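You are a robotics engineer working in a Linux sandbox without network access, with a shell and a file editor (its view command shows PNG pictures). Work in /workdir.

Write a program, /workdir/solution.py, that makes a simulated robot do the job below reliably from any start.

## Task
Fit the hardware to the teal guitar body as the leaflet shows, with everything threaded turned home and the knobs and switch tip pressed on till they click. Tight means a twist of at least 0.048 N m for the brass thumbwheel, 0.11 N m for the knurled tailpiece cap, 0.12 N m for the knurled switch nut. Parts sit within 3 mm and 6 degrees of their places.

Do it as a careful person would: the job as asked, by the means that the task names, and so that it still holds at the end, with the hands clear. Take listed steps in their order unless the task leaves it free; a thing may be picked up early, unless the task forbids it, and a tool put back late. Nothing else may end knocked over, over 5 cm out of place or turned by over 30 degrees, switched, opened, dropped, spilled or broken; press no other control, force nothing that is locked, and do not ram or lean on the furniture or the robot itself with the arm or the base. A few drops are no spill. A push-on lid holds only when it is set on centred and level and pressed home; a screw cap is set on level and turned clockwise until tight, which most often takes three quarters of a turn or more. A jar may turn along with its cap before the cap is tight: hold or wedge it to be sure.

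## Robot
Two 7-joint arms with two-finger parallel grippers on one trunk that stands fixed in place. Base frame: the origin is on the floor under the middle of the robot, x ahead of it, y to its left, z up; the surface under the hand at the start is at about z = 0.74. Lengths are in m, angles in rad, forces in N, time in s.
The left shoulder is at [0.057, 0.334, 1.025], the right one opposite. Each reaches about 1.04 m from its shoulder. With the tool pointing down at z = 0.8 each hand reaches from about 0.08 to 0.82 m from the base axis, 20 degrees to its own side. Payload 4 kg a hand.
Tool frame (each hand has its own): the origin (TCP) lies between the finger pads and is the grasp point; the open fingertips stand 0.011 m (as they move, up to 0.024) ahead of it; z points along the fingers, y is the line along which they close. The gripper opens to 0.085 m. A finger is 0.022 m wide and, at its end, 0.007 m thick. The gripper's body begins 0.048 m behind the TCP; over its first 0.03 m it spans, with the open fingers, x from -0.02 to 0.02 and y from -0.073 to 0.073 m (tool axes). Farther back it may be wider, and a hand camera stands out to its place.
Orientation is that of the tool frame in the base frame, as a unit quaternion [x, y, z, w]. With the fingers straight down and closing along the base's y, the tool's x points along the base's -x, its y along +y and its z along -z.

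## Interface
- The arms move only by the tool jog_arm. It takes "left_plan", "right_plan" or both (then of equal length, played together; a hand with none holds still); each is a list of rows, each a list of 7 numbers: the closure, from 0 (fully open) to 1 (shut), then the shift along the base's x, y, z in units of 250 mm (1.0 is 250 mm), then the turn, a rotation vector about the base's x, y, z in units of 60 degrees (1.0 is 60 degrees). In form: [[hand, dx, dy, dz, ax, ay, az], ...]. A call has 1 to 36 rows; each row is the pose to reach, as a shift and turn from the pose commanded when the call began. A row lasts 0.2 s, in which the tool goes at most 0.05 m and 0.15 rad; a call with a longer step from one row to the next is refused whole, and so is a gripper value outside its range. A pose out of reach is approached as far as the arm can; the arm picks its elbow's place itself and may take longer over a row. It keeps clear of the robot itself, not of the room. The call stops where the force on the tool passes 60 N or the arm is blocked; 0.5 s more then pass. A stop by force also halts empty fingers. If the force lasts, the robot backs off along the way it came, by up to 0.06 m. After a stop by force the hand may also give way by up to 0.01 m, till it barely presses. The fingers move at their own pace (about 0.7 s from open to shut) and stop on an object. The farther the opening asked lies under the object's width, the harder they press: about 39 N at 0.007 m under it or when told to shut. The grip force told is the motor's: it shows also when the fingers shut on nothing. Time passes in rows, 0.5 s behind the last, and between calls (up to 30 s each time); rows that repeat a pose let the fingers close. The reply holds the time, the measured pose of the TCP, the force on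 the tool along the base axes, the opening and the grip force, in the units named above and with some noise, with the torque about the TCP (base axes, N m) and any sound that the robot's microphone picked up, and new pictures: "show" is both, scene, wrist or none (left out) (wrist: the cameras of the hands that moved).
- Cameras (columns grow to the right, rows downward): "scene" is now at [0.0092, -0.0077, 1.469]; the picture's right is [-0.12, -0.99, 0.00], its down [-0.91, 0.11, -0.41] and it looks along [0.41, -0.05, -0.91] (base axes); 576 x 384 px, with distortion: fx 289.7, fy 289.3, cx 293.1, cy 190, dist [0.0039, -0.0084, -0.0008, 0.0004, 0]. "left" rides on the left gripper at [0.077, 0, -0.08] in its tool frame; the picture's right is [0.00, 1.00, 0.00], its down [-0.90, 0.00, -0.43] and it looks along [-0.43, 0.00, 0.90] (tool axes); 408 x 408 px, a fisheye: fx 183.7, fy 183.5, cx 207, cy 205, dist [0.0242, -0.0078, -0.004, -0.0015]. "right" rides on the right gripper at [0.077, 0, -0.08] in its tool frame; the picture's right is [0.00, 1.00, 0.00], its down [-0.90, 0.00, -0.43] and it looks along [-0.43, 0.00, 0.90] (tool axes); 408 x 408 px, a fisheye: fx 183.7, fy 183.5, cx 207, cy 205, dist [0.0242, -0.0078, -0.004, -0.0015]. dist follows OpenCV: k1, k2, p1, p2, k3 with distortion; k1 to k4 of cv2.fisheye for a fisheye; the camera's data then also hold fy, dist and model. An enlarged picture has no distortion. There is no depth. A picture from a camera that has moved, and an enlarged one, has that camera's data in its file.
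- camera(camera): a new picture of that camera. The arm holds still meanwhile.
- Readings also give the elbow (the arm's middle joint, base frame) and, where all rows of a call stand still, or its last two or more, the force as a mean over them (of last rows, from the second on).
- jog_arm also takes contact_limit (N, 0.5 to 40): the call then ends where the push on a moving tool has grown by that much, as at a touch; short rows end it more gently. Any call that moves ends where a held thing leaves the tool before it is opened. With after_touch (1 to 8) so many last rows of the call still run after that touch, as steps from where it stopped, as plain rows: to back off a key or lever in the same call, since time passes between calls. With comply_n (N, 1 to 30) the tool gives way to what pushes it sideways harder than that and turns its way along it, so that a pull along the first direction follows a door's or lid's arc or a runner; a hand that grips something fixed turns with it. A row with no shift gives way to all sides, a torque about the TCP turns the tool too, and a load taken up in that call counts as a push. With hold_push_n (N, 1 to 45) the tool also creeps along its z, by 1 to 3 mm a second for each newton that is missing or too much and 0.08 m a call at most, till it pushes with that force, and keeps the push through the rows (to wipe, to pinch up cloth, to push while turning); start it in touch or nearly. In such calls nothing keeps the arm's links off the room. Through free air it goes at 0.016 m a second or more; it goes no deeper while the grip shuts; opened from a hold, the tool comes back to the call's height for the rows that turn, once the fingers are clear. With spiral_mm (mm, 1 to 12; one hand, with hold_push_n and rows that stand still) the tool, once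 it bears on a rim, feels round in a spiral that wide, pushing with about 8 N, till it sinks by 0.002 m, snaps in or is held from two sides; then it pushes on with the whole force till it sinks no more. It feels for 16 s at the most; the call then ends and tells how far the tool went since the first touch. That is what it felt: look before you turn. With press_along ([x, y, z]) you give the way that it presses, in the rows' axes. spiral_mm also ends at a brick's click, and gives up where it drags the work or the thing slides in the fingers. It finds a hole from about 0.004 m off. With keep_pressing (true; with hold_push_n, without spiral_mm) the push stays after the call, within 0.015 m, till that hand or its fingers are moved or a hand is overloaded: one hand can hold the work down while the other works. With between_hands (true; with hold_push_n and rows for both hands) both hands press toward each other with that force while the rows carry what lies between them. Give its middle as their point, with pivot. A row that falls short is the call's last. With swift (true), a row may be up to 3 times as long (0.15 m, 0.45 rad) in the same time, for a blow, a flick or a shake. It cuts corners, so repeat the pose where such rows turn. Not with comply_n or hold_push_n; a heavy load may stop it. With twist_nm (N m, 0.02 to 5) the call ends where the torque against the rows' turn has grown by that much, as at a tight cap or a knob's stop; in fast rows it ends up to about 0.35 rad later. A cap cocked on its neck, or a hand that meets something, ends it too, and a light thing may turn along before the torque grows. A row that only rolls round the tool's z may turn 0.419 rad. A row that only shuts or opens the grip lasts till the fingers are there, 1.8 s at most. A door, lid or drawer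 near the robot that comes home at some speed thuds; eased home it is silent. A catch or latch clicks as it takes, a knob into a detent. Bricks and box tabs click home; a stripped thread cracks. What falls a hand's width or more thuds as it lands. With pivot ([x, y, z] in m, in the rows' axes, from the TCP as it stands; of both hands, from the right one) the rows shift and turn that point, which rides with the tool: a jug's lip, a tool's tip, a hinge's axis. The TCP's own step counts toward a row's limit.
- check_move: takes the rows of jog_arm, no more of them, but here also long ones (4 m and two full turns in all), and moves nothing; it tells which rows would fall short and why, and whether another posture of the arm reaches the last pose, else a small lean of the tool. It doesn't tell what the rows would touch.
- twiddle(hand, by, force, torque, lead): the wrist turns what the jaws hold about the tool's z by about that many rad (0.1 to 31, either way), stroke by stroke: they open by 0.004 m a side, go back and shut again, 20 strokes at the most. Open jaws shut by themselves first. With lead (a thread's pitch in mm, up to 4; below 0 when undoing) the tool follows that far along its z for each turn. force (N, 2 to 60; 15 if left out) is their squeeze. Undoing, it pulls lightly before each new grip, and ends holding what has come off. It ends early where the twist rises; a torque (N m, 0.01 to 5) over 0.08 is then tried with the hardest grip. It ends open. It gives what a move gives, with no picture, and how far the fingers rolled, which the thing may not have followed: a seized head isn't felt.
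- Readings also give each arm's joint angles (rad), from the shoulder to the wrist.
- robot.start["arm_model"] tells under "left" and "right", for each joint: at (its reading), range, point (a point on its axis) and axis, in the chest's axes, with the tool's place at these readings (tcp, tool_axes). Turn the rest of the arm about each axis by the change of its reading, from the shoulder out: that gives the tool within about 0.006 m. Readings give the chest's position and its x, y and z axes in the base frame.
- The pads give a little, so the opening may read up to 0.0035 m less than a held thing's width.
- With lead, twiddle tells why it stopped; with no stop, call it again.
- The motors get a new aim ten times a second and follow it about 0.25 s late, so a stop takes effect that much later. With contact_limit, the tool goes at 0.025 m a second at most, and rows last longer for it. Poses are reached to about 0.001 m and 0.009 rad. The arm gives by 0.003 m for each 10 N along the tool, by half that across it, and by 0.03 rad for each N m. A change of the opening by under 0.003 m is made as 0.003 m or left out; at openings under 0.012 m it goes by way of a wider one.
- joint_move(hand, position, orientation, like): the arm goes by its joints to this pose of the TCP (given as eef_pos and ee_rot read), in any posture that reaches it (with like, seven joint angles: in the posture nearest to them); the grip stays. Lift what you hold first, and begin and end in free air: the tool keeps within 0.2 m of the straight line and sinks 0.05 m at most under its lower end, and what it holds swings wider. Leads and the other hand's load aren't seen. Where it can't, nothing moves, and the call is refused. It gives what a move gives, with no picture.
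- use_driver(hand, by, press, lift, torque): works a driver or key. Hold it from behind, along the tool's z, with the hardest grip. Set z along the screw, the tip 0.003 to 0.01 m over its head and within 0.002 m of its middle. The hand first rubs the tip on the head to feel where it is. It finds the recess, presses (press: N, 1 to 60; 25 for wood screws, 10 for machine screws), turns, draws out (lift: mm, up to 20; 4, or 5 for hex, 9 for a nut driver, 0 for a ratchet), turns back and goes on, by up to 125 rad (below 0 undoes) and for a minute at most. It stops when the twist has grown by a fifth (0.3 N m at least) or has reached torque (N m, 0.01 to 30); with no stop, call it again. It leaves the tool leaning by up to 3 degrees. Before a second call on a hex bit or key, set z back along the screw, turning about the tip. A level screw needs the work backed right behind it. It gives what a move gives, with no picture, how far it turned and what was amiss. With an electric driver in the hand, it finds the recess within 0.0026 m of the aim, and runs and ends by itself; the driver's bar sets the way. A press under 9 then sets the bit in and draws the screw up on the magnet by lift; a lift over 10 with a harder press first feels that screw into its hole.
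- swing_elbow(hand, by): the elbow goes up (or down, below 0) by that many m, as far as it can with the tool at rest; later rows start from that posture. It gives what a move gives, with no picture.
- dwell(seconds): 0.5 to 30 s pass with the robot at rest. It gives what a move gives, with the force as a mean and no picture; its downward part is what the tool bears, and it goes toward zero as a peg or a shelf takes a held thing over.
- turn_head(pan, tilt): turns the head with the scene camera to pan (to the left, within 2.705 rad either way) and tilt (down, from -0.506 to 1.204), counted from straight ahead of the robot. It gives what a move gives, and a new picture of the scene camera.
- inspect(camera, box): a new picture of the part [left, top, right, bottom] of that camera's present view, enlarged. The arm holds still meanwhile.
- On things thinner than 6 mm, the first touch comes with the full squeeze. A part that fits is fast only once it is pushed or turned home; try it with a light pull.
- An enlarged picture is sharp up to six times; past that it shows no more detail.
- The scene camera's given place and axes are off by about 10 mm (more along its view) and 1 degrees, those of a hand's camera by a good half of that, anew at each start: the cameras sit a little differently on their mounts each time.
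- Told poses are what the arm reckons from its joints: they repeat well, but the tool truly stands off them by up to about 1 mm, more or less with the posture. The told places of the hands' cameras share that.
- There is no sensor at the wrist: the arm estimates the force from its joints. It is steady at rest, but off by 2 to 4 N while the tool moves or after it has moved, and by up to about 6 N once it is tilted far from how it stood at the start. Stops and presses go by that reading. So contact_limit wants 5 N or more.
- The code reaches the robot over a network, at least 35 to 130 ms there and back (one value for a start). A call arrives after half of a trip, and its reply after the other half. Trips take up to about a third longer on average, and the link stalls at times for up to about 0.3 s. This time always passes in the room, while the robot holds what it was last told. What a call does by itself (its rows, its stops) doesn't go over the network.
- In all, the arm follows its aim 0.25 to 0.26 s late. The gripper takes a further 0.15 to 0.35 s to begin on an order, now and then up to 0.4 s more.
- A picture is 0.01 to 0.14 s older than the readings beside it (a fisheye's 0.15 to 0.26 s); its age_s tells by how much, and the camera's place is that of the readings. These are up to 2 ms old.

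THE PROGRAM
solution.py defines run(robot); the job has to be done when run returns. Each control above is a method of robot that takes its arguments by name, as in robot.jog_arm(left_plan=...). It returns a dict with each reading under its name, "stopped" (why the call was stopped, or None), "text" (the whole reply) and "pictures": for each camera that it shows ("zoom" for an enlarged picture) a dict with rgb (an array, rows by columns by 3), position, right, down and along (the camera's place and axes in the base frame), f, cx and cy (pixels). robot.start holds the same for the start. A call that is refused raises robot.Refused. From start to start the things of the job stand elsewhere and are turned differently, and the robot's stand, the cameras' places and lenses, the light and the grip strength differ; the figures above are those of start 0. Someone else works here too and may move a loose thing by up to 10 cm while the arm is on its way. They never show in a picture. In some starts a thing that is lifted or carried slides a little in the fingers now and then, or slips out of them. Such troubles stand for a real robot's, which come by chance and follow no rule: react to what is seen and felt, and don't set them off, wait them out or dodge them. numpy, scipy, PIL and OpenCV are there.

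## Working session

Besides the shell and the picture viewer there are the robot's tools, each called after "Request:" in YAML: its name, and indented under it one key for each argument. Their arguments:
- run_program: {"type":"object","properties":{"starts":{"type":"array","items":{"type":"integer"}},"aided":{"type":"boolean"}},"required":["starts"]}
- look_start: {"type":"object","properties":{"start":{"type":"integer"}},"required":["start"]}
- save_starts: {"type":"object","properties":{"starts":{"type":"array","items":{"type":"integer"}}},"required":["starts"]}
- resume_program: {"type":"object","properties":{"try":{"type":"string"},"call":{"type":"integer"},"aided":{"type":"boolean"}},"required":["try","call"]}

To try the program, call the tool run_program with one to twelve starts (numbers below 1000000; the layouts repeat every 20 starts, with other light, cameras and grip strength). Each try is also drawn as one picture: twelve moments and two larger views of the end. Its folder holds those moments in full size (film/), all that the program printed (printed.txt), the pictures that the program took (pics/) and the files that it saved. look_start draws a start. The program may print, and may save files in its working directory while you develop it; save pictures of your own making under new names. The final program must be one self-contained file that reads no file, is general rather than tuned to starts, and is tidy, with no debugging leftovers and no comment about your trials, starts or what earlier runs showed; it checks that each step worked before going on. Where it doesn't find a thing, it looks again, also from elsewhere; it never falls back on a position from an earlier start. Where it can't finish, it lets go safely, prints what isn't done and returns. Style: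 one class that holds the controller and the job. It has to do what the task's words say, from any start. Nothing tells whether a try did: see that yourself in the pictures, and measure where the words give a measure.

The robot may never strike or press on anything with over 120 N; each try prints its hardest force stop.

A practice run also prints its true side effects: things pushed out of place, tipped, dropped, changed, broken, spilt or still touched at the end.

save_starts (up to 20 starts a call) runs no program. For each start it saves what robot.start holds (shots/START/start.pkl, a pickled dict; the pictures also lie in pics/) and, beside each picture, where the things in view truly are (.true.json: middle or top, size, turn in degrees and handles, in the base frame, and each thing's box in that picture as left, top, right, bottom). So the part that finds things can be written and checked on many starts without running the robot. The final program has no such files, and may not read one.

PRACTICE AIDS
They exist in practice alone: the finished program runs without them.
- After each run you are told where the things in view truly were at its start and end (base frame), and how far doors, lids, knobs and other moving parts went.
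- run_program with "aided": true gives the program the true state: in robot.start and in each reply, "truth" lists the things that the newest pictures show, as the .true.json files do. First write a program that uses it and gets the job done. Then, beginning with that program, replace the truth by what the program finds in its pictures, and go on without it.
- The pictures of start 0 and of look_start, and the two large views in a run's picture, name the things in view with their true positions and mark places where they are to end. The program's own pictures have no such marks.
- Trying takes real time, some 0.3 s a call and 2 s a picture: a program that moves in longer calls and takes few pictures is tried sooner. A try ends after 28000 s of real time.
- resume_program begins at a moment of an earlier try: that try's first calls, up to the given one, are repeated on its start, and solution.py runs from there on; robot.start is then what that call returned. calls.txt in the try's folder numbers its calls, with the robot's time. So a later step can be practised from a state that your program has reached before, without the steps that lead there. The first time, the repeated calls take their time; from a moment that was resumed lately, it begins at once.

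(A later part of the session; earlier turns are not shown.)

```bash
cd /workdir && cat src/motion.py
```

```text
# ---------------------------------------------------------------- the arms and their holds

HANDS = ("left", "right")
SIDE = {"left": 1, "right": -1}
SHOULDER = {"left": np.array([57.0, 334.0, 1025.0]), "right": np.array([57.0, -334.0, 1025.0])}
UPPER_ARM, FOREARM, WRIST = 421.0, 314.0, 309.0
DOWN = spin(x=math.pi)
FULL_OPEN = 85.0
NUDGE = 20.0
CAMERA_MOUNT = shift(77, 0, -80) @ spin(y=-0.4451) @ spin(z=math.pi / 2)


def upright(p, yaw=0.0, lean=0.0):
    """The tool pointing down at p, its camera toward `yaw`; a lean above 0 brings the camera lower."""
    return placed(spin(z=yaw) @ spin(y=lean) @ DOWN, p)


def split_yaw(T):
    """A tool's yaw, and the turn that then tips it from straight down."""
    q = Rotation.from_matrix((T @ DOWN)[:3, :3]).as_quat()
    yaw = wrap(2 * math.atan2(q[2], q[3]))
    return yaw, turn_of(spin(z=-yaw) @ T @ DOWN)


def easy_yaw(hand, p):
    """The yaw that leaves the wrist's last joint in the middle of its range."""
    return heading(p - SHOULDER[hand]) - 0.3 * SIDE[hand]


def to_wrist(hand, T):
    return T[:3, 3] - WRIST * T[:3, 2] - SHOULDER[hand]


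def within_reach(hand, T, stretch):
    """T, drawn in toward the shoulder till the arm is stretched no farther than that."""
    reach = to_wrist(hand, T)
    level = math.sqrt(max(stretch ** 2 - reach[2] ** 2, 0))
    return shift(*(reach[:2] * min(level / norm(reach[:2]) - 1, 0))) @ T


def strain(hand, T):
    """How awkward a pose of the tool is for the arm."""
    reach = to_wrist(hand, T)
    stretch = norm(reach)
    if not 260 < stretch < 726:
        return math.inf
    out = reach / stretch
    over = UP - out * out[2]
    cos = (stretch ** 2 + FOREARM ** 2 - UPPER_ARM ** 2) / (2 * stretch * FOREARM)
    forearm = (cos * out - math.sqrt(1 - cos ** 2) * over / norm(over)) @ T[:3, :3]
    bend, wound = math.acos(np.clip(forearm[2], -1, 1)), abs(wrap(heading(forearm) + 0.3 * SIDE[hand]))
    return (0.3 * max(stretch - 700, 0) + 0.05 * max(340 - stretch, 0) + 0.3 * wound + 8 * max(wound - 2.2, 0)
            + 12 * max(0.5 - bend, bend - 1.8, 0))


def righted(kind, T, up=UP):
    """The pose of a part that is the same upside down, taken with its top toward `up`."""
    return T @ shift(z=kind.height) @ spin(x=math.pi) if kind.flips and T[:3, 2] @ up < 0 else T


def landing(kind, in_hand, width):
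    """How best to lean a hand that sets a part down: the way up in the tool's frame, the tilt left, and a cost."""
    axis = in_hand[:3, 2]
    slant, way = math.acos(np.clip(-axis[2], -1, 1)), heading(axis)
    leans = np.linspace(0, min(slant, np.interp(math.cos(way), (-0.9, -0.3, 0.3, 0.9), (0.52, 0.95, 0.95, 1.19))), 18)
    ups = np.c_[np.sin(leans) * math.cos(way), np.sin(leans) * math.sin(way), -np.cos(leans)]
    corners = gripper_boxes(width + 3)[:, list(np.ndindex(2, 2, 2)), np.arange(3)].reshape(-1, 3)
    falls = np.maximum((outline_of(kind, in_hand) @ ups.T).min(axis=0) - (corners @ ups.T).min(axis=0) + 0.5, 0)
    tilts = np.degrees(slant - leans)
    costs = np.where(tilts <= kind.rights, 3 * tilts / kind.rights, 14 + np.abs(tilts - 90) / 8) + 1.5 * leans + 1.2 * falls
    best = costs.argmin()
    return Record(up=ups[best], tilt=tilts[best], fall=falls[best], cost=costs[best])


def faces_of(kind):
    """The pairs of walls that the pads can take: the turn that faces them, their span, half sizes and middle height."""
    (a, b), rise, middle = kind.half, (kind.wall[1] - kind.wall[0]) / 2, sum(kind.wall) / 2
    if kind.round:
        return [(spin(z=t), kind.span, (0, rise), middle) for t in np.arange(24) * math.pi / 12]
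    faces = [(spin(z=t), kind.span, (a, rise), middle) for t in (0, math.pi)]
    faces += [(spin(x=t), kind.height - 0.3, (a, b), kind.height / 2) for t in (math.pi / 2, -math.pi / 2)]
    return faces + [(spin(z=t), 2 * a - 0.4, (b, rise), middle) for t in (math.pi / 2, -math.pi / 2) if a < 36]


def grasps_of(kind, T):
    """The ways to take a part from above, with their costs; a `direct` one lets it go straight to its place."""
    grasps = []
    for (face, span, halves, middle), quarter, pitch in itertools.product(faces_of(kind), range(4), (0, 12, -12, 24, -24, 36, -36)):
        base, lean = shift(z=middle) @ face @ spin(y=quarter * math.pi / 2), spin(y=math.radians(pitch))
        finger = lean @ shift(z=tip_reach(span)) @ DOWN
        across, deep = halves[::-1] if quarter % 2 else halves
        rise = (T @ base @ finger)[2, :3]
        if rise[2] > -0.75 or (quarter and abs(rise[1]) > (0.15 if kind.round else 0.5)):
            continue
        direct, best = base[2, 2] > 0.9 and abs(pitch) <= 24, kind.bite if base[2, 2] > 0.9 else 8
        cost = 12 * abs(rise[1]) * kind.round + 2 * max(-rise[0], 0) + abs(pitch) / (5 if direct else 24) + 2.5 * (span > 60)
        for along in (x for x in (0, 2, -2, 4, -4, 7, -7, 16, -16) if abs(x) <= across + 7 and (abs(x) != 2 or quarter)):
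            for bite in [best] + [b for b in (9, 7, 5, 4, 3, 2.2, 1.6) if b < best - 0.5]:
                hold = base @ shift(along, 0, deep - bite) @ finger
                price = cost + abs(along) / 8 + 0.5 * max(abs(along) - across, 0) + 0.3 * (best - bite) + 8 / bite - 8 / best
                price += 0 if direct else 10 + landing(kind, inverse(hold), span).cost
                grasps += [Record(tool=T @ hold, widths=(span + 2 * gap, span), direct=direct, cost=price + more)
                           for gap, more in ((5, 0), (2.2, 1.5))]
    return grasps


def between_pads(kind, T):
    """A part's pose in the tool's frame once the pads have squared and centred it."""
    middle, axes = middle_of(kind, T) * (1, 0, 1), T[:3, :3]
    if kind.round:
        turn = np.cross(axes[:, 2], axes[:, 2] * (1, 0, 1))
    else:
        face = axes[:, np.abs(axes[1]).argmax()]
        turn = np.cross(face, (0, np.sign(face[1]), 0))
    return placed(pose(turn=turn) @ T, middle) @ shift(z=-kind.height / 2)


class Setback(Exception):
    """A step didn't come out as it should."""


class GuitarJob:
    """Drives the robot and does the job."""

    def __init__(self, robot):
        self.robot, self.state = robot, robot.start
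        self.fisheye = {h: lens_of(robot.start["pictures"][h]) for h in HANDS}
        self.correction = {h: np.eye(4) for h in HANDS}
        self.bias = {h: np.zeros(3) for h in HANDS}
        self.aim = {h: self.tool(h) for h in HANDS}
        self.closure, self.held = dict.fromkeys(HANDS, 0.0), dict.fromkeys(HANDS)
        self.moved_at, self.clicks, self.working = -1.0, 0, set(HANDS)
        self.table = 740.0
        self.body, self.nudged = shift(470, 40, self.table + BODY_HEIGHT), np.zeros(3)
        self.boards, self.fixtures, self.mirages = {}, [], []
        self.seats = leaflet_steps()
        self.parts = [Record(kind=seat.kind, pose=None, last_seen=None, in_hand=None, misses=0) for seat in self.seats]

    # ------------------------------------------------------------ moving

    def call(self, name, **arguments):
        try:
            return getattr(self.robot, name)(**arguments)
        except self.robot.Refused as refusal:
            raise Setback(f"the robot refused a call: {refusal}") from refusal

    def act(self, name, **arguments):
        self.state = self.call(name, **arguments)
        self.moved_at = self.state["time"]
        self.clicks += any(line.startswith("heard") and "snap" in line for line in self.state["text"].splitlines())
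        self.note_reply(name)
        return self.state["stopped"]

    def rest(self, seconds=0.5):
        self.state = self.call("dwell", seconds=seconds)

    def tool(self, hand):
        T = shift(*(1000 * np.array(self.state[hand + "_eef_pos"]) + self.bias[hand]))
        T[:3, :3] = Rotation.from_quat(self.state[hand + "_ee_rot"]).as_matrix()
        return T

    def width(self, hand):
        return 1000 * self.state[hand + "_width"]

    def jog(self, hand, poses, closures=None, **options):
        """Plays poses as rows, which count from the pose last aimed at. Tells why it was stopped, if it was."""
        start = self.aim[hand]
        rows = [[closure, *((T[:3, 3] - start[:3, 3]) / 250), *(turn_of(T @ inverse(start)) * 3 / math.pi)]
                for T, closure in zip(poses, closures or [self.closure[hand]] * len(poses))]
        stopped = self.act("jog_arm", **{hand + "_plan": rows}, **options)
        self.aim[hand] = self.tool(hand) if stopped else poses[-1]
        return stopped

    def feel(self, hand, goal, step=2.5):
        """Goes straight toward a pose, slowly, till something pushes back. Tells how far short the tool stays."""
        start = self.aim[hand]
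        way = goal[:3, 3] - start[:3, 3]
        count = min(max(math.ceil(norm(way) / step), math.ceil(norm(turn_of(goal @ inverse(start))) / 0.03), 1), 36)
        stopped = self.jog(hand, [between(start, goal, (i + 1) / count) for i in range(count)], contact_limit=6.0)
        short = float((goal[:3, 3] - self.tool(hand)[:3, 3]) @ way / max(norm(way), 1e-6))
        if stopped and "row's line" in stopped:
            self.aim[hand] = between(goal, start, short / max(norm(way), 1e-6))
        return short

    def path(self, hand, goals, pace):
        """Eased rows through the goals, turning the way round that keeps the wrist off its stops."""
        here = self.aim[hand]
        yaw, tip = split_yaw(here)
        wound = easy_yaw(hand, here[:3, 3]) - SIDE[hand] * self.state[hand + "_joint angles"][6]
        knots = [np.r_[here[:3, 3], wound + wrap(yaw - wound), tip]]
        for T in goals:
            yaw, tip = split_yaw(T)
            centre = knots[-1][3] if abs(wrap(yaw - knots[-1][3])) < 0.15 else easy_yaw(hand, T[:3, 3])
            knots.append(np.r_[T[:3, 3], centre + wrap(yaw - centre), tip])
        knots = np.array(knots)
        steps = np.diff(knots, axis=0)
        turns = np.abs(steps[:, 3]) + np.linalg.norm(steps[:, 4:], axis=1)
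        marks = np.r_[0, np.cumsum(np.maximum(np.linalg.norm(steps[:, :3], axis=1) / (47 * pace), turns / 0.14) + 1e-6)]
        count = math.ceil(marks[-1] + 0.9) if marks[-1] > 0.3 else 1
        speeds = np.minimum(1, 0.55 * np.minimum(np.arange(count) + 1, count - np.arange(count)))
        along = np.cumsum(speeds) / speeds.sum() * marks[-1]
        rows = np.column_stack([np.interp(along, marks, column) for column in knots.T])
        return [placed(spin(z=row[3]) @ pose(turn=row[4:]) @ DOWN, row[:3]) for row in rows]

    def move(self, hand, *goals, pace=1.0):
        """Goes through free air."""
        poses = self.path(hand, goals, pace)
        while poses:
            count = next((i for i, T in enumerate(poses[:36]) if norm(turn_of(T @ inverse(self.aim[hand]))) > 2.8), 36)
            stopped = self.jog(hand, poses[:count])
            if stopped:
                raise Setback(f"the {hand} arm was stopped: {stopped}")
            poses = poses[count:]
        miss = self.tool(hand) @ inverse(self.aim[hand])
        off = norm(self.tool(hand)[:3, 3] - self.aim[hand][:3, 3]) + 100 * norm(turn_of(miss))
        self.aim[hand] = between(self.aim[hand], self.tool(hand), 0.5 if off < 5 else 1)
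        if off > 15:
            raise Setback(f"the {hand} arm fell {off:.0f} mm short")

    def open_to(self, hand, width):
        """Sets the opening that the fingers take with the next move."""
        self.closure[hand] = float(np.clip(1 - width / FULL_OPEN, 0, 1))

    def grip(self, hand, width):
        self.open_to(hand, width)
        self.jog(hand, [self.aim[hand]])

    def holding(self, hand):
        part = self.held[hand]
        return part is not None and abs(self.width(hand) - part.span) < 5 and self.state[hand + "_grasp_force"] > 1.2

    # ------------------------------------------------------------ keeping clear

    def prisms(self, skip):
        """What stands on the bench: outlines, their heights, and the extra berth that each is given."""
        found = [prism(outline_of_solids(BOARD, T)) for T in self.boards.values()] + self.fixtures
        found.append((apply(self.body, OUTLINE)[:, :2], self.body[2, 3], 3.0))
        found += [prism(outline_of_solids([s], self.body), 1.5) for s in FITTINGS]
        return found + [prism(outline_of(p.kind, p.pose)) for p in self.parts if p.pose is not None and p is not skip]

    def headroom(self, clouds, margins, skip=None):
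        """For each margin, how high each cloud of points stands over whatever is on the bench within it."""
        spots = np.vstack(clouds)[:, :2]
        low, prisms, rooms = spots.min(axis=0), sorted(self.prisms(skip), key=lambda entry: entry[1]), []
        cells = [tuple(np.round(cloud[:, :2] - low).astype(int).T) for cloud in clouds]
        for margin in margins:
            relief = np.full(np.ceil(spots.max(axis=0) - low).astype(int) + 1, self.table, np.float32)
            for outline, top, berth in prisms:
                corners = [np.int32((outline - low)[:, ::-1] * 8)]
                cv2.fillPoly(relief, corners, float(top), shift=3)
                cv2.polylines(relief, corners, True, float(top), max(int(2 * (margin + berth)), 1), shift=3)
            rooms.append([(cloud[:, 2] - relief[cell]).min() for cloud, cell in zip(clouds, cells)])
        return np.array(rooms)

    def bulk(self, hand):
        """Points on a hand and on what it holds, in the tool's frame."""
        held = self.held[hand]
        if held is None:
            return gripper_skin(FULL_OPEN * (1 - self.closure[hand]))
        return np.vstack([gripper_skin(held.span), outline_of(held.kind, held.in_hand)])

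    def raised(self, hand, T, room, margin=8.0):
        """T, or as far above it as gives the hand and its load that much room below."""
        return shift(z=max(room - self.headroom([apply(T, self.bulk(hand))], [margin]).min(), 0)) @ T

    def travel(self, hand, goal):
        """Goes up, across and down to a pose, over all that stands on the way."""
        here, bulk = self.aim[hand], self.bulk(hand)
        floor = max(here[2, 3], goal[2, 3])
        ends = [placed(T, (*T[:2, 3], floor)) for T in (here, goal)]
        clouds = [apply(T, bulk[::3]) for T in ends + self.path(hand, ends, 0.4)[::2] if abs(T[2, 3] - floor) < 1]
        far = norm(goal[:2, 3] - here[:2, 3]) > 130 or norm(turn_of(goal @ inverse(here))) > 0.2
        rise = max((25 if far else 10) - self.headroom(clouds, [20 if far else 6]).min(), 0)
        self.move(hand, *(within_reach(hand, shift(z=rise) @ T, 730) for T in ends), goal)

    def back_off(self, hand, distance=25.0):
        """Draws the hand back along its fingers, even if it has to be started twice."""
        goal = within_reach(hand, self.aim[hand] @ shift(z=-distance), 730)
        if self.jog(hand, self.path(hand, [goal], 0.25)):
            self.move(hand, goal, pace=0.25)

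    def choose(self, hand, options, skip=None):
        """The cheapest of some poses of the tool in which the hand fits among the things, open as wide as each says."""
        for option in options:
            option.cost += strain(hand, option.tool)
        options, best = sorted(options, key=lambda option: option.cost), Record(cost=math.inf)
        skins = {widths: np.vstack([gripper_skin(w) for w in widths]) for widths in {option.widths for option in options}}
        while options and options[0].cost < best.cost:
            some, options = options[:80], options[80:]
            rooms = self.headroom([apply(option.tool, skins[option.widths]) for option in some], (0.5, 1.5, 3, 6), skip)
            cramp = np.array([[6], [3], [1], [0]]) + np.where(rooms > -1.2, 3 * np.maximum(-rooms, 0), np.inf)
            for option, cost in zip(some, cramp.min(axis=0)):
                option.cost += cost
            best = min([best] + some, key=lambda option: option.cost)
        return best if best.cost < math.inf else None

    def park(self, hand):
        self.travel(hand, upright((380, self.body[1, 3] * 0.5 + SIDE[hand] * 440, self.table + 280)))
        self.working.discard(hand)

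    def take_turn(self, hand):
        """Gets the other hand out of the way."""
        for other in self.working - {hand}:
            self.park(other)
        self.working.add(hand)
```

```bash
cd /workdir && cat src/see.py src/grasp.py
```

```text
    # ------------------------------------------------------------ looking

    def camera(self, hand):
        return self.tool(hand) @ CAMERA_MOUNT @ inverse(self.correction[hand])

    def look(self, hand, points=None, margin=8.0):
        """A picture from a hand's camera at rest, enlarged to the points if any are given."""
        if self.state["time"] - self.moved_at < 0.4:
            self.rest()
        if points is None:
            picture = self.call("camera", camera=hand)["pictures"][hand]
        else:
            seen, size = apply(inverse(self.camera(hand)), np.atleast_2d(points)), np.array(self.fisheye[hand].size)
            pixels = np.clip(project(self.fisheye[hand], seen), 0, size)
            pad = margin * self.fisheye[hand].fx / np.linalg.norm(seen, axis=1).min()
            half = np.clip(np.ptp(pixels, axis=0).max() / 2 + pad, 34, 140)
            middle = np.clip((pixels.min(axis=0) + pixels.max(axis=0)) / 2, half, size - half)
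            box = [int(round(v)) for v in (*(middle - half), *(middle + half))]
            picture = self.call("inspect", camera=hand, box=box)["pictures"]["zoom"]
        image, grain = prepare(picture["rgb"])
        told = camera_pose(picture)
        tool = told @ inverse(CAMERA_MOUNT)
        change = tool[:3, 3] - self.tool(hand)[:3, 3]
        self.bias[hand] += change
        self.aim[hand] = shift(*change) @ self.aim[hand]
        return Record(stop=self.moved_at, told=told, tool=tool, camera=told @ inverse(self.correction[hand]),
                      width=self.width(hand), lens=lens_of(picture), rgb=picture["rgb"], image=image, grain=grain)

    def station(self, hand, eye, yaw=0.0, lean=0.0):
        """Takes a hand's camera to `eye`, or as near as there is reach and room."""
        T = upright((0, 0, 0), yaw, lean)
        T = within_reach(hand, placed(T, np.array(eye, float) - apply(T, CAMERA_MOUNT[:3, 3])), 700)
        self.travel(hand, within_reach(hand, self.raised(hand, T, 15), 720))

    def views_round(self, hand, points, yaw, margin=8.0):
        """Enlarged views of some points from two places, the tool pointing down with that yaw."""
        middle, views = (points.min(axis=0) + points.max(axis=0)) / 2, []
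        for offset in ((-28, 50, 190), (12, -50, 190)):
            self.station(hand, middle + apply(spin(z=yaw), offset), yaw)
            views.append(self.look(hand, points, margin))
        return views

    def glimpse_body(self, view):
        """Lays the body's outline over what is teal in a wide picture: its pose and how well it fits."""
        cell, camera = 4.0, view.camera
        x, y = np.meshgrid(np.arange(100, 1000, cell), np.arange(-600, 600, cell), indexing="ij")
        pixels = project(view.lens, apply(inverse(camera), np.dstack([x, y, np.full(x.shape, self.table + 38)])))
        r, g, b = (sample(view.image, pixels) + 3).transpose(2, 0, 1)
        teal = np.clip((g / r - 1.15) / 0.25, 0, 1) * (b < 1.2 * g) * in_frame(view.lens, pixels)
        best = 0.0, None
        for yaw in np.radians(np.arange(0, 360, 3)):
            corners = apply(spin(z=yaw), OUTLINE)[:, 1::-1] / cell + 65
            shape = cv2.fillPoly(np.zeros((131, 131), np.float32), [np.int32(corners * 16)], 1.0, shift=4)
            template = (2 * shape - cv2.dilate(shape, np.ones((11, 11), np.uint8))) / shape.sum()
            match = cv2.filter2D(teal.astype(np.float32), -1, template, borderType=cv2.BORDER_CONSTANT)
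            i = np.unravel_index(match.argmax(), match.shape)
            if match[i] > best[0]:
                best = match[i], shift(x[i], y[i], self.table + BODY_HEIGHT) @ spin(z=yaw)
        return best

    def find_body(self, hand):
        for eye in ((480, 40, 1150), (420, 200, 1180), (420, -120, 1180), (620, 40, 1180)):
            self.station(hand, eye)
            share, T = self.glimpse_body(self.look(hand))
            if share > 0.55:
                return self.move_body(T)
        raise Setback("the guitar body wasn't found")

    def calibrate(self, hand):
        """Finds how the camera truly sits on the hand, from its own fingers and from the body's fittings."""
        fingers, views = [], []
        stops = (((55, -60, 230), 0.0, 85), ((110, 110, 290), 0.0, 50), ((-20, 50, 200), -0.9 * SIDE[hand], 16))
        for i, (eye, yaw, width) in enumerate(stops):
            self.open_to(hand, width)
            self.station(hand, apply(self.body, eye), yaw)
            self.rest(1.0)
            points, tangents = finger_edges(self.width(hand))
            view = self.look(hand, apply(self.tool(hand), points), 12)
            fingers.append(Record(view=view, points=points, tangents=tangents, chain=["camera", inverse(CAMERA_MOUNT)]))
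            for x, y, half in ((0, -105, 72), (-40, 5, 72), (-45, 122, 82)):
                views.append((self.look(hand, apply(self.body, (x, y, 0)), half), f"stop {i}"))
        priors = {"camera": (np.eye(4), [8] * 3 + [0.012] * 3)}
        found = {"camera": best_move(fingers, {"camera": np.eye(4)}, "camera", [np.eye(4)], lattice(15, 15, 18, 1.5), 1.0)}
        found = adjust(fingers, found, priors, (2, 1.5, 1, 0.7, 0.5))
        self.correction[hand] = found["camera"]

        def sightings():
            for view, _ in views:
                view.camera = view.told @ inverse(found["camera"])
            seen = [sight(view, BODY, found["body"], step=2.0) for view, _ in views]
            for s, (view, stop) in zip(seen, views):
                s.chain = ["camera", inverse(view.told), stop, "body"]
            return seen

        found.update({stop: np.eye(4) for _, stop in views}, body=self.body)
        turns = [spin(z=a) for a in np.radians(np.arange(-4.5, 4.6, 1.5))]
        found["body"] = best_move(sightings(), found, "body", turns, lattice(15, 15, 6, 3.0), 2.0)
        priors["body"] = (found["body"], [5, 5, 5, 1e-4, 1e-4, 0.05])
        found = adjust(fingers + sightings(), found, priors, (5, 4, 3, 2, 2, 1.5))
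        priors.update({stop: (np.eye(4), [0.1] * 3 + [1e-6] * 3) for _, stop in views})
        seen = sightings()
        found = adjust(fingers + seen, found, priors, (1.5, 1, 0.7, 0.5, 0.5))
        self.note("calibrated", hand, twist_of(found["camera"]) * [1, 1, 1, 200, 200, 200], twist_of(found["body"]), support(fingers, found), support(seen, found), [found[f"stop {i}"][:3, 3] for i in range(3)])
        if min(support(fingers, found), support(seen, found)) < 0.35:
            raise Setback(f"the {hand} camera couldn't be calibrated")
        self.correction[hand], self.body = found["camera"], found["body"]
        self.table = self.body[2, 3] - BODY_HEIGHT

    def move_body(self, T):
        """Takes a new pose for the body, and for all that is fitted to it."""
        for seat in self.seats:
            if seat.part:
                seat.part.pose = T @ inverse(self.body) @ seat.part.pose
        self.body = T

    def fitted(self, skip=None):
        return [(seat.kind.solids, seat.part.pose) for seat in self.seats if seat.part and seat is not skip]

    def fit_body(self, views, spot, radius, search, others=()):
        """The body's pose as the things round one spot on it give it, and how well the views bear it out."""
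        centre = self.body @ shift(*spot[:2])
        things = [(BODY, self.body)] + (self.fitted() if radius > 100 else [])

        def sightings(at):
            moved = at @ inverse(centre)
            covers = [(solids, moved @ T) for solids, T in self.fitted()]
            seen = []
            for view, (solids, T) in itertools.product(views, things):
                s = sight(view, solids, moved @ T, ("body", inverse(centre) @ T), 1.0 + radius // 100,
                          [*others, *covers] if solids is BODY else [*others, (BODY, moved @ self.body)])
                near = np.linalg.norm(apply(inverse(centre) @ T, s.points)[:, :2], axis=1) < radius
                s.points, s.tangents = s.points[near], s.tangents[near]
                seen.append(s)
            return seen

        seen, coarse = sightings(centre), search > 8
        turns = [spin(z=a) for a in np.radians(np.arange(-4.5, 4.6, 1.5) if coarse else [0])]
        start = best_move(seen, {"body": centre}, "body", turns, lattice(search, search, 0, 2 if coarse else 0.5), 1.5 if coarse else 0.3)
        priors = {"body": (start, [3, 3, 0.7, 1e-5, 1e-5, 0.03 if coarse else 0.003])}
        found = adjust(seen, {"body": start}, priors, (3, 2, 1.5) if coarse else (1.5, 1))
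        seen = sightings(found["body"])
        found = adjust(seen, found, priors, (1, 0.7, 0.5))
        return found["body"] @ inverse(centre) @ self.body, support(seen, found)

    def refind_body(self, hand):
        self.find_body(hand)
        views = []
        for eye in ((55, -60, 290), (20, 90, 290)):
            self.station(hand, apply(self.body, eye))
            views += [self.look(hand, apply(self.body, (-30, y, 0)), 105) for y in (-70, 100)]
        body, fit = self.fit_body(views, np.zeros(2), 250, 16)
        self.note("body refound", twist_of(body), fit)
        self.show("body", views, [(BODY, body)])
        if fit < 0.3:
            raise Setback("the guitar body wasn't made out")
        self.move_body(body)

    def survey(self, hand, low, high, height=370.0):
        """Enlarged pictures of a rectangle of the bench from three places above it."""
        counts = np.ceil((high - low) / 175 - 0.05).astype(int)
        size, views = (high - low) / counts, []
        for offset in ((0.055, -0.26), (0.055, 0.26), (-0.16, 0)):
            self.station(hand, (*((low + high) / 2 + height * np.array(offset)), self.table + height))
            for cell in np.ndindex(*counts):
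                corners = [(*(low + size * np.add(cell, c)), self.table + 12) for c in np.ndindex(2, 2)]
                views.append(self.look(hand, corners, 3))
        return views

    def side_of(self, hand):
        """The stretch of bench beside the body that holds a hand's parts."""
        near, far = (200, 510) if hand == "left" else (-545, -215)
        return self.body[:2, 3] + (-200, near), self.body[:2, 3] + (315, far)

    def floors(self, spot=None):
        over_body = spot is not None and beyond_rim(self.body, spot) < 130
        return [self.table, self.table + BOARD_HEIGHT] + [self.body[2, 3]] * over_body

    def possible(self, kind, T):
        """Whether a part could be there: borne by something, in nothing else, and not taken for one there before."""
        filling, middle = filling_of(kind, T), middle_of(kind, T)
        taken = inside(FITTINGS, apply(inverse(self.body), filling), 0.5) * 2.5
        for part in self.parts:
            if part.pose is not None:
                taken += inside(part.kind.solids, apply(inverse(part.pose), filling), 0.5)
        errors = sum(other is kind and norm(middle - spot) < 5 for other, spot in self.mirages)
        return taken.mean() < 0.25 and errors < 2 and self.headroom([outline_of(kind, T)], [3]).min() < 11

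    def seek(self, views, low, high, parts, floors):
        """Gives those parts their poses that a survey shows."""
        chart = chart_of(views, low - 15, high + 15, self.table + 14)
        for found in find_parts(chart, views, [part.kind for part in parts], floors, self.possible):
            part = next(part for part in parts if part.kind is found.kind and part.pose is None)
            part.pose = found.pose
            self.note("found", part.kind.name, middle_of(part.kind, part.pose), "tilt", math.degrees(tilt_of(part.pose)), "fit", found.support)
        return chart

    def take_stock(self, hand):
        """Finds the board, the parts and the rag on one side."""
        low, high = self.side_of(hand)
        self.open_to(hand, FULL_OPEN)
        views = self.survey(hand, low, high)
        board, fit = find_board(chart_of(views, low - 15, high + 15, self.table + 14), views, self.table)
        if fit < 0.3:
            raise Setback(f"the {hand} board wasn't found")
        self.boards[hand] = placed(board, (*board[:2, 3], self.table))
        self.fixtures += find_rag(views, low, high + (150, 0), self.table)
        self.seek(views, low, high, [part for part in self.parts if part.kind.hand == hand and part.pose is None], self.floors())
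        self.show("stock", views, [(p.kind.solids, p.pose) for p in self.parts if p.pose is not None and p.kind.hand == hand])

    def search(self, hand, part):
        """Looks for a part round where it was last seen, then farther, then all over."""
        centre, height = self.body[:2, 3], 370 - 30 * (part.misses % 3)
        areas = [(*self.side_of(hand), height), (centre + (-200, -20), centre + (230, 230), height),
                 (centre + (-200, -230), centre + (230, 20), height)]
        if part.last_seen is not None:
            areas = [(part.last_seen[:2] - r, part.last_seen[:2] + r, h) for r, h in ((80, 270), (170, 340))] + areas
        for low, high, height in areas:
            views = self.survey(hand, low, high, height)
            self.seek(views, low, high, [part], self.floors((low + high) / 2))
            self.show("search", views, [(part.kind.solids, part.pose)] * (part.pose is not None))
            if part.pose is not None:
                return
        part.misses += 1
        raise Setback(f"the {part.kind.name} wasn't found")

    # ------------------------------------------------------------ picking up and setting down

    def plan_grasp(self, hand, part):
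        return self.choose(hand, grasps_of(part.kind, part.pose), part)

    def lose(self, part):
        if part.pose is not None:
            part.last_seen = middle_of(part.kind, part.pose)
        part.pose = None

    def locate(self, part, views, search):
        """Brings a loose part's pose up to date from close views, or gives it up as lost."""
        kind, floors = part.kind, floors_for(part.kind, self.floors(part.pose[:3, 3]))
        centre = shift(*middle_of(kind, part.pose))
        link = inverse(centre) @ part.pose
        seen = [sight(view, kind.solids, part.pose, ("thing", link), 2.0) for view in views]
        turns = [spin(z=a) for a in np.radians(np.arange(-12, 13, 3) if tilt_of(link) > 0.3 or not kind.round else [0])]
        moved = best_move(seen, {"thing": centre}, "thing", turns, lattice(search, search, 2, 1.0), 0.8) @ link
        near = [z for z in floors if abs(z - outline_of(kind, part.pose)[:, 2].min()) < 12] or floors
        pose, fit = max((settle(kind, T, views, near) for T in (part.pose, moved)), key=lambda found: found[1])
        self.note("examined", kind.name, middle_of(kind, pose), middle_of(kind, pose) - centre[:3, 3], "tilt", math.degrees(tilt_of(pose)), "fit", fit, "colour", off_colour(kind, colour_of(kind, pose, views)))
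        self.show("examine", views, [(kind.solids, pose)])
        if fit - 0.25 * off_colour(kind, colour_of(kind, pose, views)) < 0.5:
            self.mirages.append((kind, centre[:3, 3]))
            part.misses += 1
            self.lose(part)
            raise Setback(f"the {kind.name} isn't where it was expected")
        part.pose = self.as_it_fell(kind, pose)

    def as_it_fell(self, kind, T):
        """The pose of a part that is the same upside down: top up, or away from the board that it has tipped off."""
        away = T[:3, 3] - self.boards[kind.hand][:3, 3]
        return righted(kind, T, UP + 0.3 * away / norm(away))

    def pick(self, hand, part):
        """Takes up a loose part. Tells whether it is held so that it can go straight to its place."""
        kind = part.kind
        grasp = self.plan_grasp(hand, part)
        yaw = split_yaw(grasp.tool)[0] if grasp and part.misses % 2 == 0 else easy_yaw(hand, part.pose[:3, 3]) + 0.8 * math.sin(2 * part.misses)
        self.open_to(hand, grasp.widths[0] if grasp else FULL_OPEN)
        views = self.views_round(hand, outline_of(kind, part.pose), yaw, 12)
        self.locate(part, views, 9)
        grasp = self.plan_grasp(hand, part)
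        if grasp is None:
            self.make_room(hand, part)
            raise Setback(f"there was no room for the fingers at the {kind.name}")
        self.open_to(hand, grasp.widths[0])
        depth = tip_reach(grasp.widths[1]) - outline_of(kind, inverse(grasp.tool) @ part.pose)[:, 2].min()
        self.travel(hand, self.raised(hand, grasp.tool @ shift(z=-depth - 7), 3, 2))
        views.append(self.look(hand, outline_of(kind, part.pose), 10))
        pose, fit = fit_part(kind, part.pose, views, abs(math.sin(2 * tilt_of(part.pose))) < 0.02, (1.5, 1.2, 1, 0.7, 0.5))
        last = support([sight(views[-1], kind.solids, pose)], {"thing": pose})
        self.note("hover", middle_of(kind, pose) - middle_of(kind, part.pose), "fit", fit, last, "yaw, tip", split_yaw(grasp.tool), "cost", grasp.cost, grasp.widths, grasp.direct, "depth", depth)
        self.show("hover", views[-1:], [(kind.solids, pose)])
        if last < 0.35:
            part.misses += 1
            raise Setback(f"the {kind.name} has moved")
        goal, part.pose = pose @ inverse(part.pose) @ grasp.tool, pose
        short = self.feel(hand, goal, 4)
        if short > max(min(depth / 3, 3), 1.8):
            part.misses += 1
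            raise Setback(f"the fingers met something above the {kind.name}")
        self.grip(hand, grasp.widths[1] - 6 if kind is PAD else 0)
        self.note("gripped", self.width(hand), self.state[hand + "_grasp_force"], "short", short, twist_of(inverse(goal) @ self.tool(hand)) * [1, 1, 1, 57, 57, 57])
        part.in_hand, part.span = between_pads(kind, inverse(self.tool(hand)) @ pose), grasp.widths[1]
        self.held[hand], part.pose, part.last_seen = part, None, middle_of(kind, pose)
        if not self.holding(hand):
            part.misses += 1
            raise Setback(f"the fingers missed the {kind.name}")
        self.move(hand, shift(z=18) @ self.aim[hand], pace=0.3)
        if abs(pose[2, 3] - self.table - BOARD_HEIGHT - STAND_HEIGHT) < 2 and kind.height < 7:
            self.fixtures.append(prism(apply(pose, kind.outline * (0.8, 0.8, 0))))
        return grasp.direct

    def fit_held(self, hand, view):
        """Finds how a part truly sits in the fingers. Tells how far that is from what was thought."""
        part = self.held[hand]
        kind, centre = part.kind, shift(*middle_of(part.kind, part.in_hand))
        link = inverse(centre) @ part.in_hand

        def sighting(at):
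            return [sight(view, kind.solids, view.tool @ at @ link, (view.tool, "held", link), 1.0)]

        def fitted(start, spread):
            found = {"held": start}
            for reaches in ((2, 1.5), (1, 0.7, 0.5)):
                seen = sighting(found["held"])
                found = adjust(seen, found, {"held": (start, np.array(spread))}, reaches)
            return found["held"] @ link, support(seen, found)

        yaw = 1e-4 if kind.round else 0.005
        in_hand, fit = fitted(centre, [1, 0.3, 0.3, 0.003, 0.02, yaw])
        turns = [spin(y=a) for a in np.radians(np.arange(-40, 41, 5 if kind.round else 2.5))]
        slid = best_move(sighting(centre), {"held": centre}, "held", turns, lattice(14, 0, 10, 1.0), 0.6)
        slid, slid_fit = fitted(slid, [3, 0.5, 3, 0.01, 0.1, 2 * yaw])
        self.note("in hand", middle_of(kind, in_hand) - centre[:3, 3], np.degrees(turn_of(in_hand @ inverse(part.in_hand))), fit, "| slid", middle_of(kind, slid) - centre[:3, 3], np.degrees(turn_of(slid @ inverse(part.in_hand))), slid_fit, "w", self.width(hand))
        if slid_fit > fit + 0.06:
            in_hand, fit = slid, slid_fit
        self.show("held", [view], [(kind.solids, view.tool @ in_hand)])
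        if fit < 0.45:
            raise Setback(f"the {kind.name} wasn't made out in the fingers")
        change = np.linalg.norm(outline_of(kind, in_hand) - outline_of(kind, part.in_hand), axis=1).max()
        part.in_hand = in_hand
        return change

    def let_go(self, hand, gap=4.0):
        part = self.held[hand]
        part.pose = self.tool(hand) @ part.in_hand
        self.grip(hand, part.span + 2 * gap)
        self.held[hand] = None
        self.back_off(hand)

    def set_down(self, hand):
        """Puts the held part on a free spot of its board, as nearly upright as the hand can lean."""
        part, board = self.held[hand], self.boards[hand]
        kind, floor = part.kind, board[2, 3] + BOARD_HEIGHT
        plan = landing(kind, part.in_hand, part.span)
        turn = np.cross(plan.up, -UP)
        level = DOWN @ pose(turn=turn * math.acos(-plan.up[2]) / max(norm(turn), 1e-9))
        lying = level @ part.in_hand
        level = shift(*-middle_of(kind, lying)[:2], plan.fall - outline_of(kind, lying)[:, 2].min()) @ level
        spots = apply(board, lattice(120, 60, 0, 20.0) + (0, 0, BOARD_HEIGHT + 1))
        free = (self.headroom(list(spots[:, None]), kind.half[0] + np.arange(5, 50, 10)) > 0).sum(axis=0)
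        costs = 3.0 * (5 - free) + 30 * (free == 0) + np.linalg.norm(spots - board[:3, 3], axis=1) / 60
        options = []
        for i, yaw in itertools.product(costs.argsort()[:16], np.arange(24) * math.pi / 12):
            tool = shift(*spots[i, :2], floor) @ spin(z=yaw) @ level
            turned = abs(wrap(heading((tool @ part.in_hand)[:3, 2]) - easy_yaw(hand, spots[i])))
            options.append(Record(tool=tool, widths=(part.span + 3,), cost=costs[i] + 2 * turned * (plan.tilt > kind.rights)))
        spot = self.choose(hand, options)
        if spot is None:
            raise Setback(f"there is no room to set the {kind.name} down")
        self.note("setting down", kind.name, "lean", math.degrees(math.acos(-plan.up[2])), "tilt", plan.tilt, "fall", plan.fall, "yaw, tip", split_yaw(spot.tool), spot.tool[:3, 3], "cost", spot.cost)
        self.travel(hand, self.raised(hand, shift(z=14) @ spot.tool, 10, 2))
        short = self.feel(hand, shift(z=-1.5) @ spot.tool, 2)
        self.note("touched down", short, self.state[hand + "_joint angles"], self.width(hand))
        self.let_go(hand, 1.6 if abs(plan.up[1]) > 0.3 else 4)
        tilt = 0 if plan.tilt <= kind.rights else min(kind.rests, key=lambda rest: abs(rest - plan.tilt))
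        part.pose = lying_level(kind, part.pose, tilt, floor)

    def nudge_body(self, hand, spot, way):
        """Slides the body a little, pushing with the sides of the open fingers on its rim at a spot."""
        tips = (*spot[:2], self.table + 29 + tip_reach(50))
        options = [Record(tool=upright(tips - gap * way, heading(side * way)), widths=(50,), cost=gap / 4, gap=gap)
                   for side in (1, -1) for gap in (18, 22, 26)]
        start = self.choose(hand, options)
        if start is not None:
            self.open_to(hand, 50)
            self.travel(hand, self.raised(hand, start.tool, 5, 14))
            self.move(hand, start.tool, pace=0.2)
            self.move(hand, shift(*(start.gap - 11 + NUDGE) * way) @ start.tool, pace=0.06)
            self.note("nudged", self.state[hand + "_ft_force"], start.gap)
            self.nudged += NUDGE * way
            self.move_body(shift(*NUDGE * way) @ self.body)
            self.move(hand, start.tool, pace=0.3)
            self.refind_body(hand)

    def make_room(self, hand, part):
        """Shifts what crowds a part: the body if that is right beside it, else the nearest loose neighbour."""
        middle = middle_of(part.kind, part.pose)
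        way = (self.body[:3, 3] - middle) * (1, 1, 0)
        way /= norm(way)
        if 0 < beyond_rim(self.body, middle) < 32 and norm(self.nudged + NUDGE * way) < 1.6 * NUDGE:
            rim = next(spot for spot in middle + np.outer(np.arange(500), way) if beyond_rim(self.body, spot) < 0)
            return self.nudge_body(hand, rim, way)
        part.misses += 1
        for other in sorted(self.loose(), key=lambda p: math.inf if p.pose is None else norm(p.pose[:3, 3] - middle)):
            if other is not part and other.pose is not None and norm(other.pose[:3, 3] - middle) < 40 + other.kind.half[0]:
                if self.plan_grasp(hand, other) and other.misses < 2:
                    other.misses += 1
                    self.pick(hand, other)
                    return self.set_down(hand)

    def loose(self):
        return [part for part in self.parts if not any(seat.part is part for seat in self.seats)]
```

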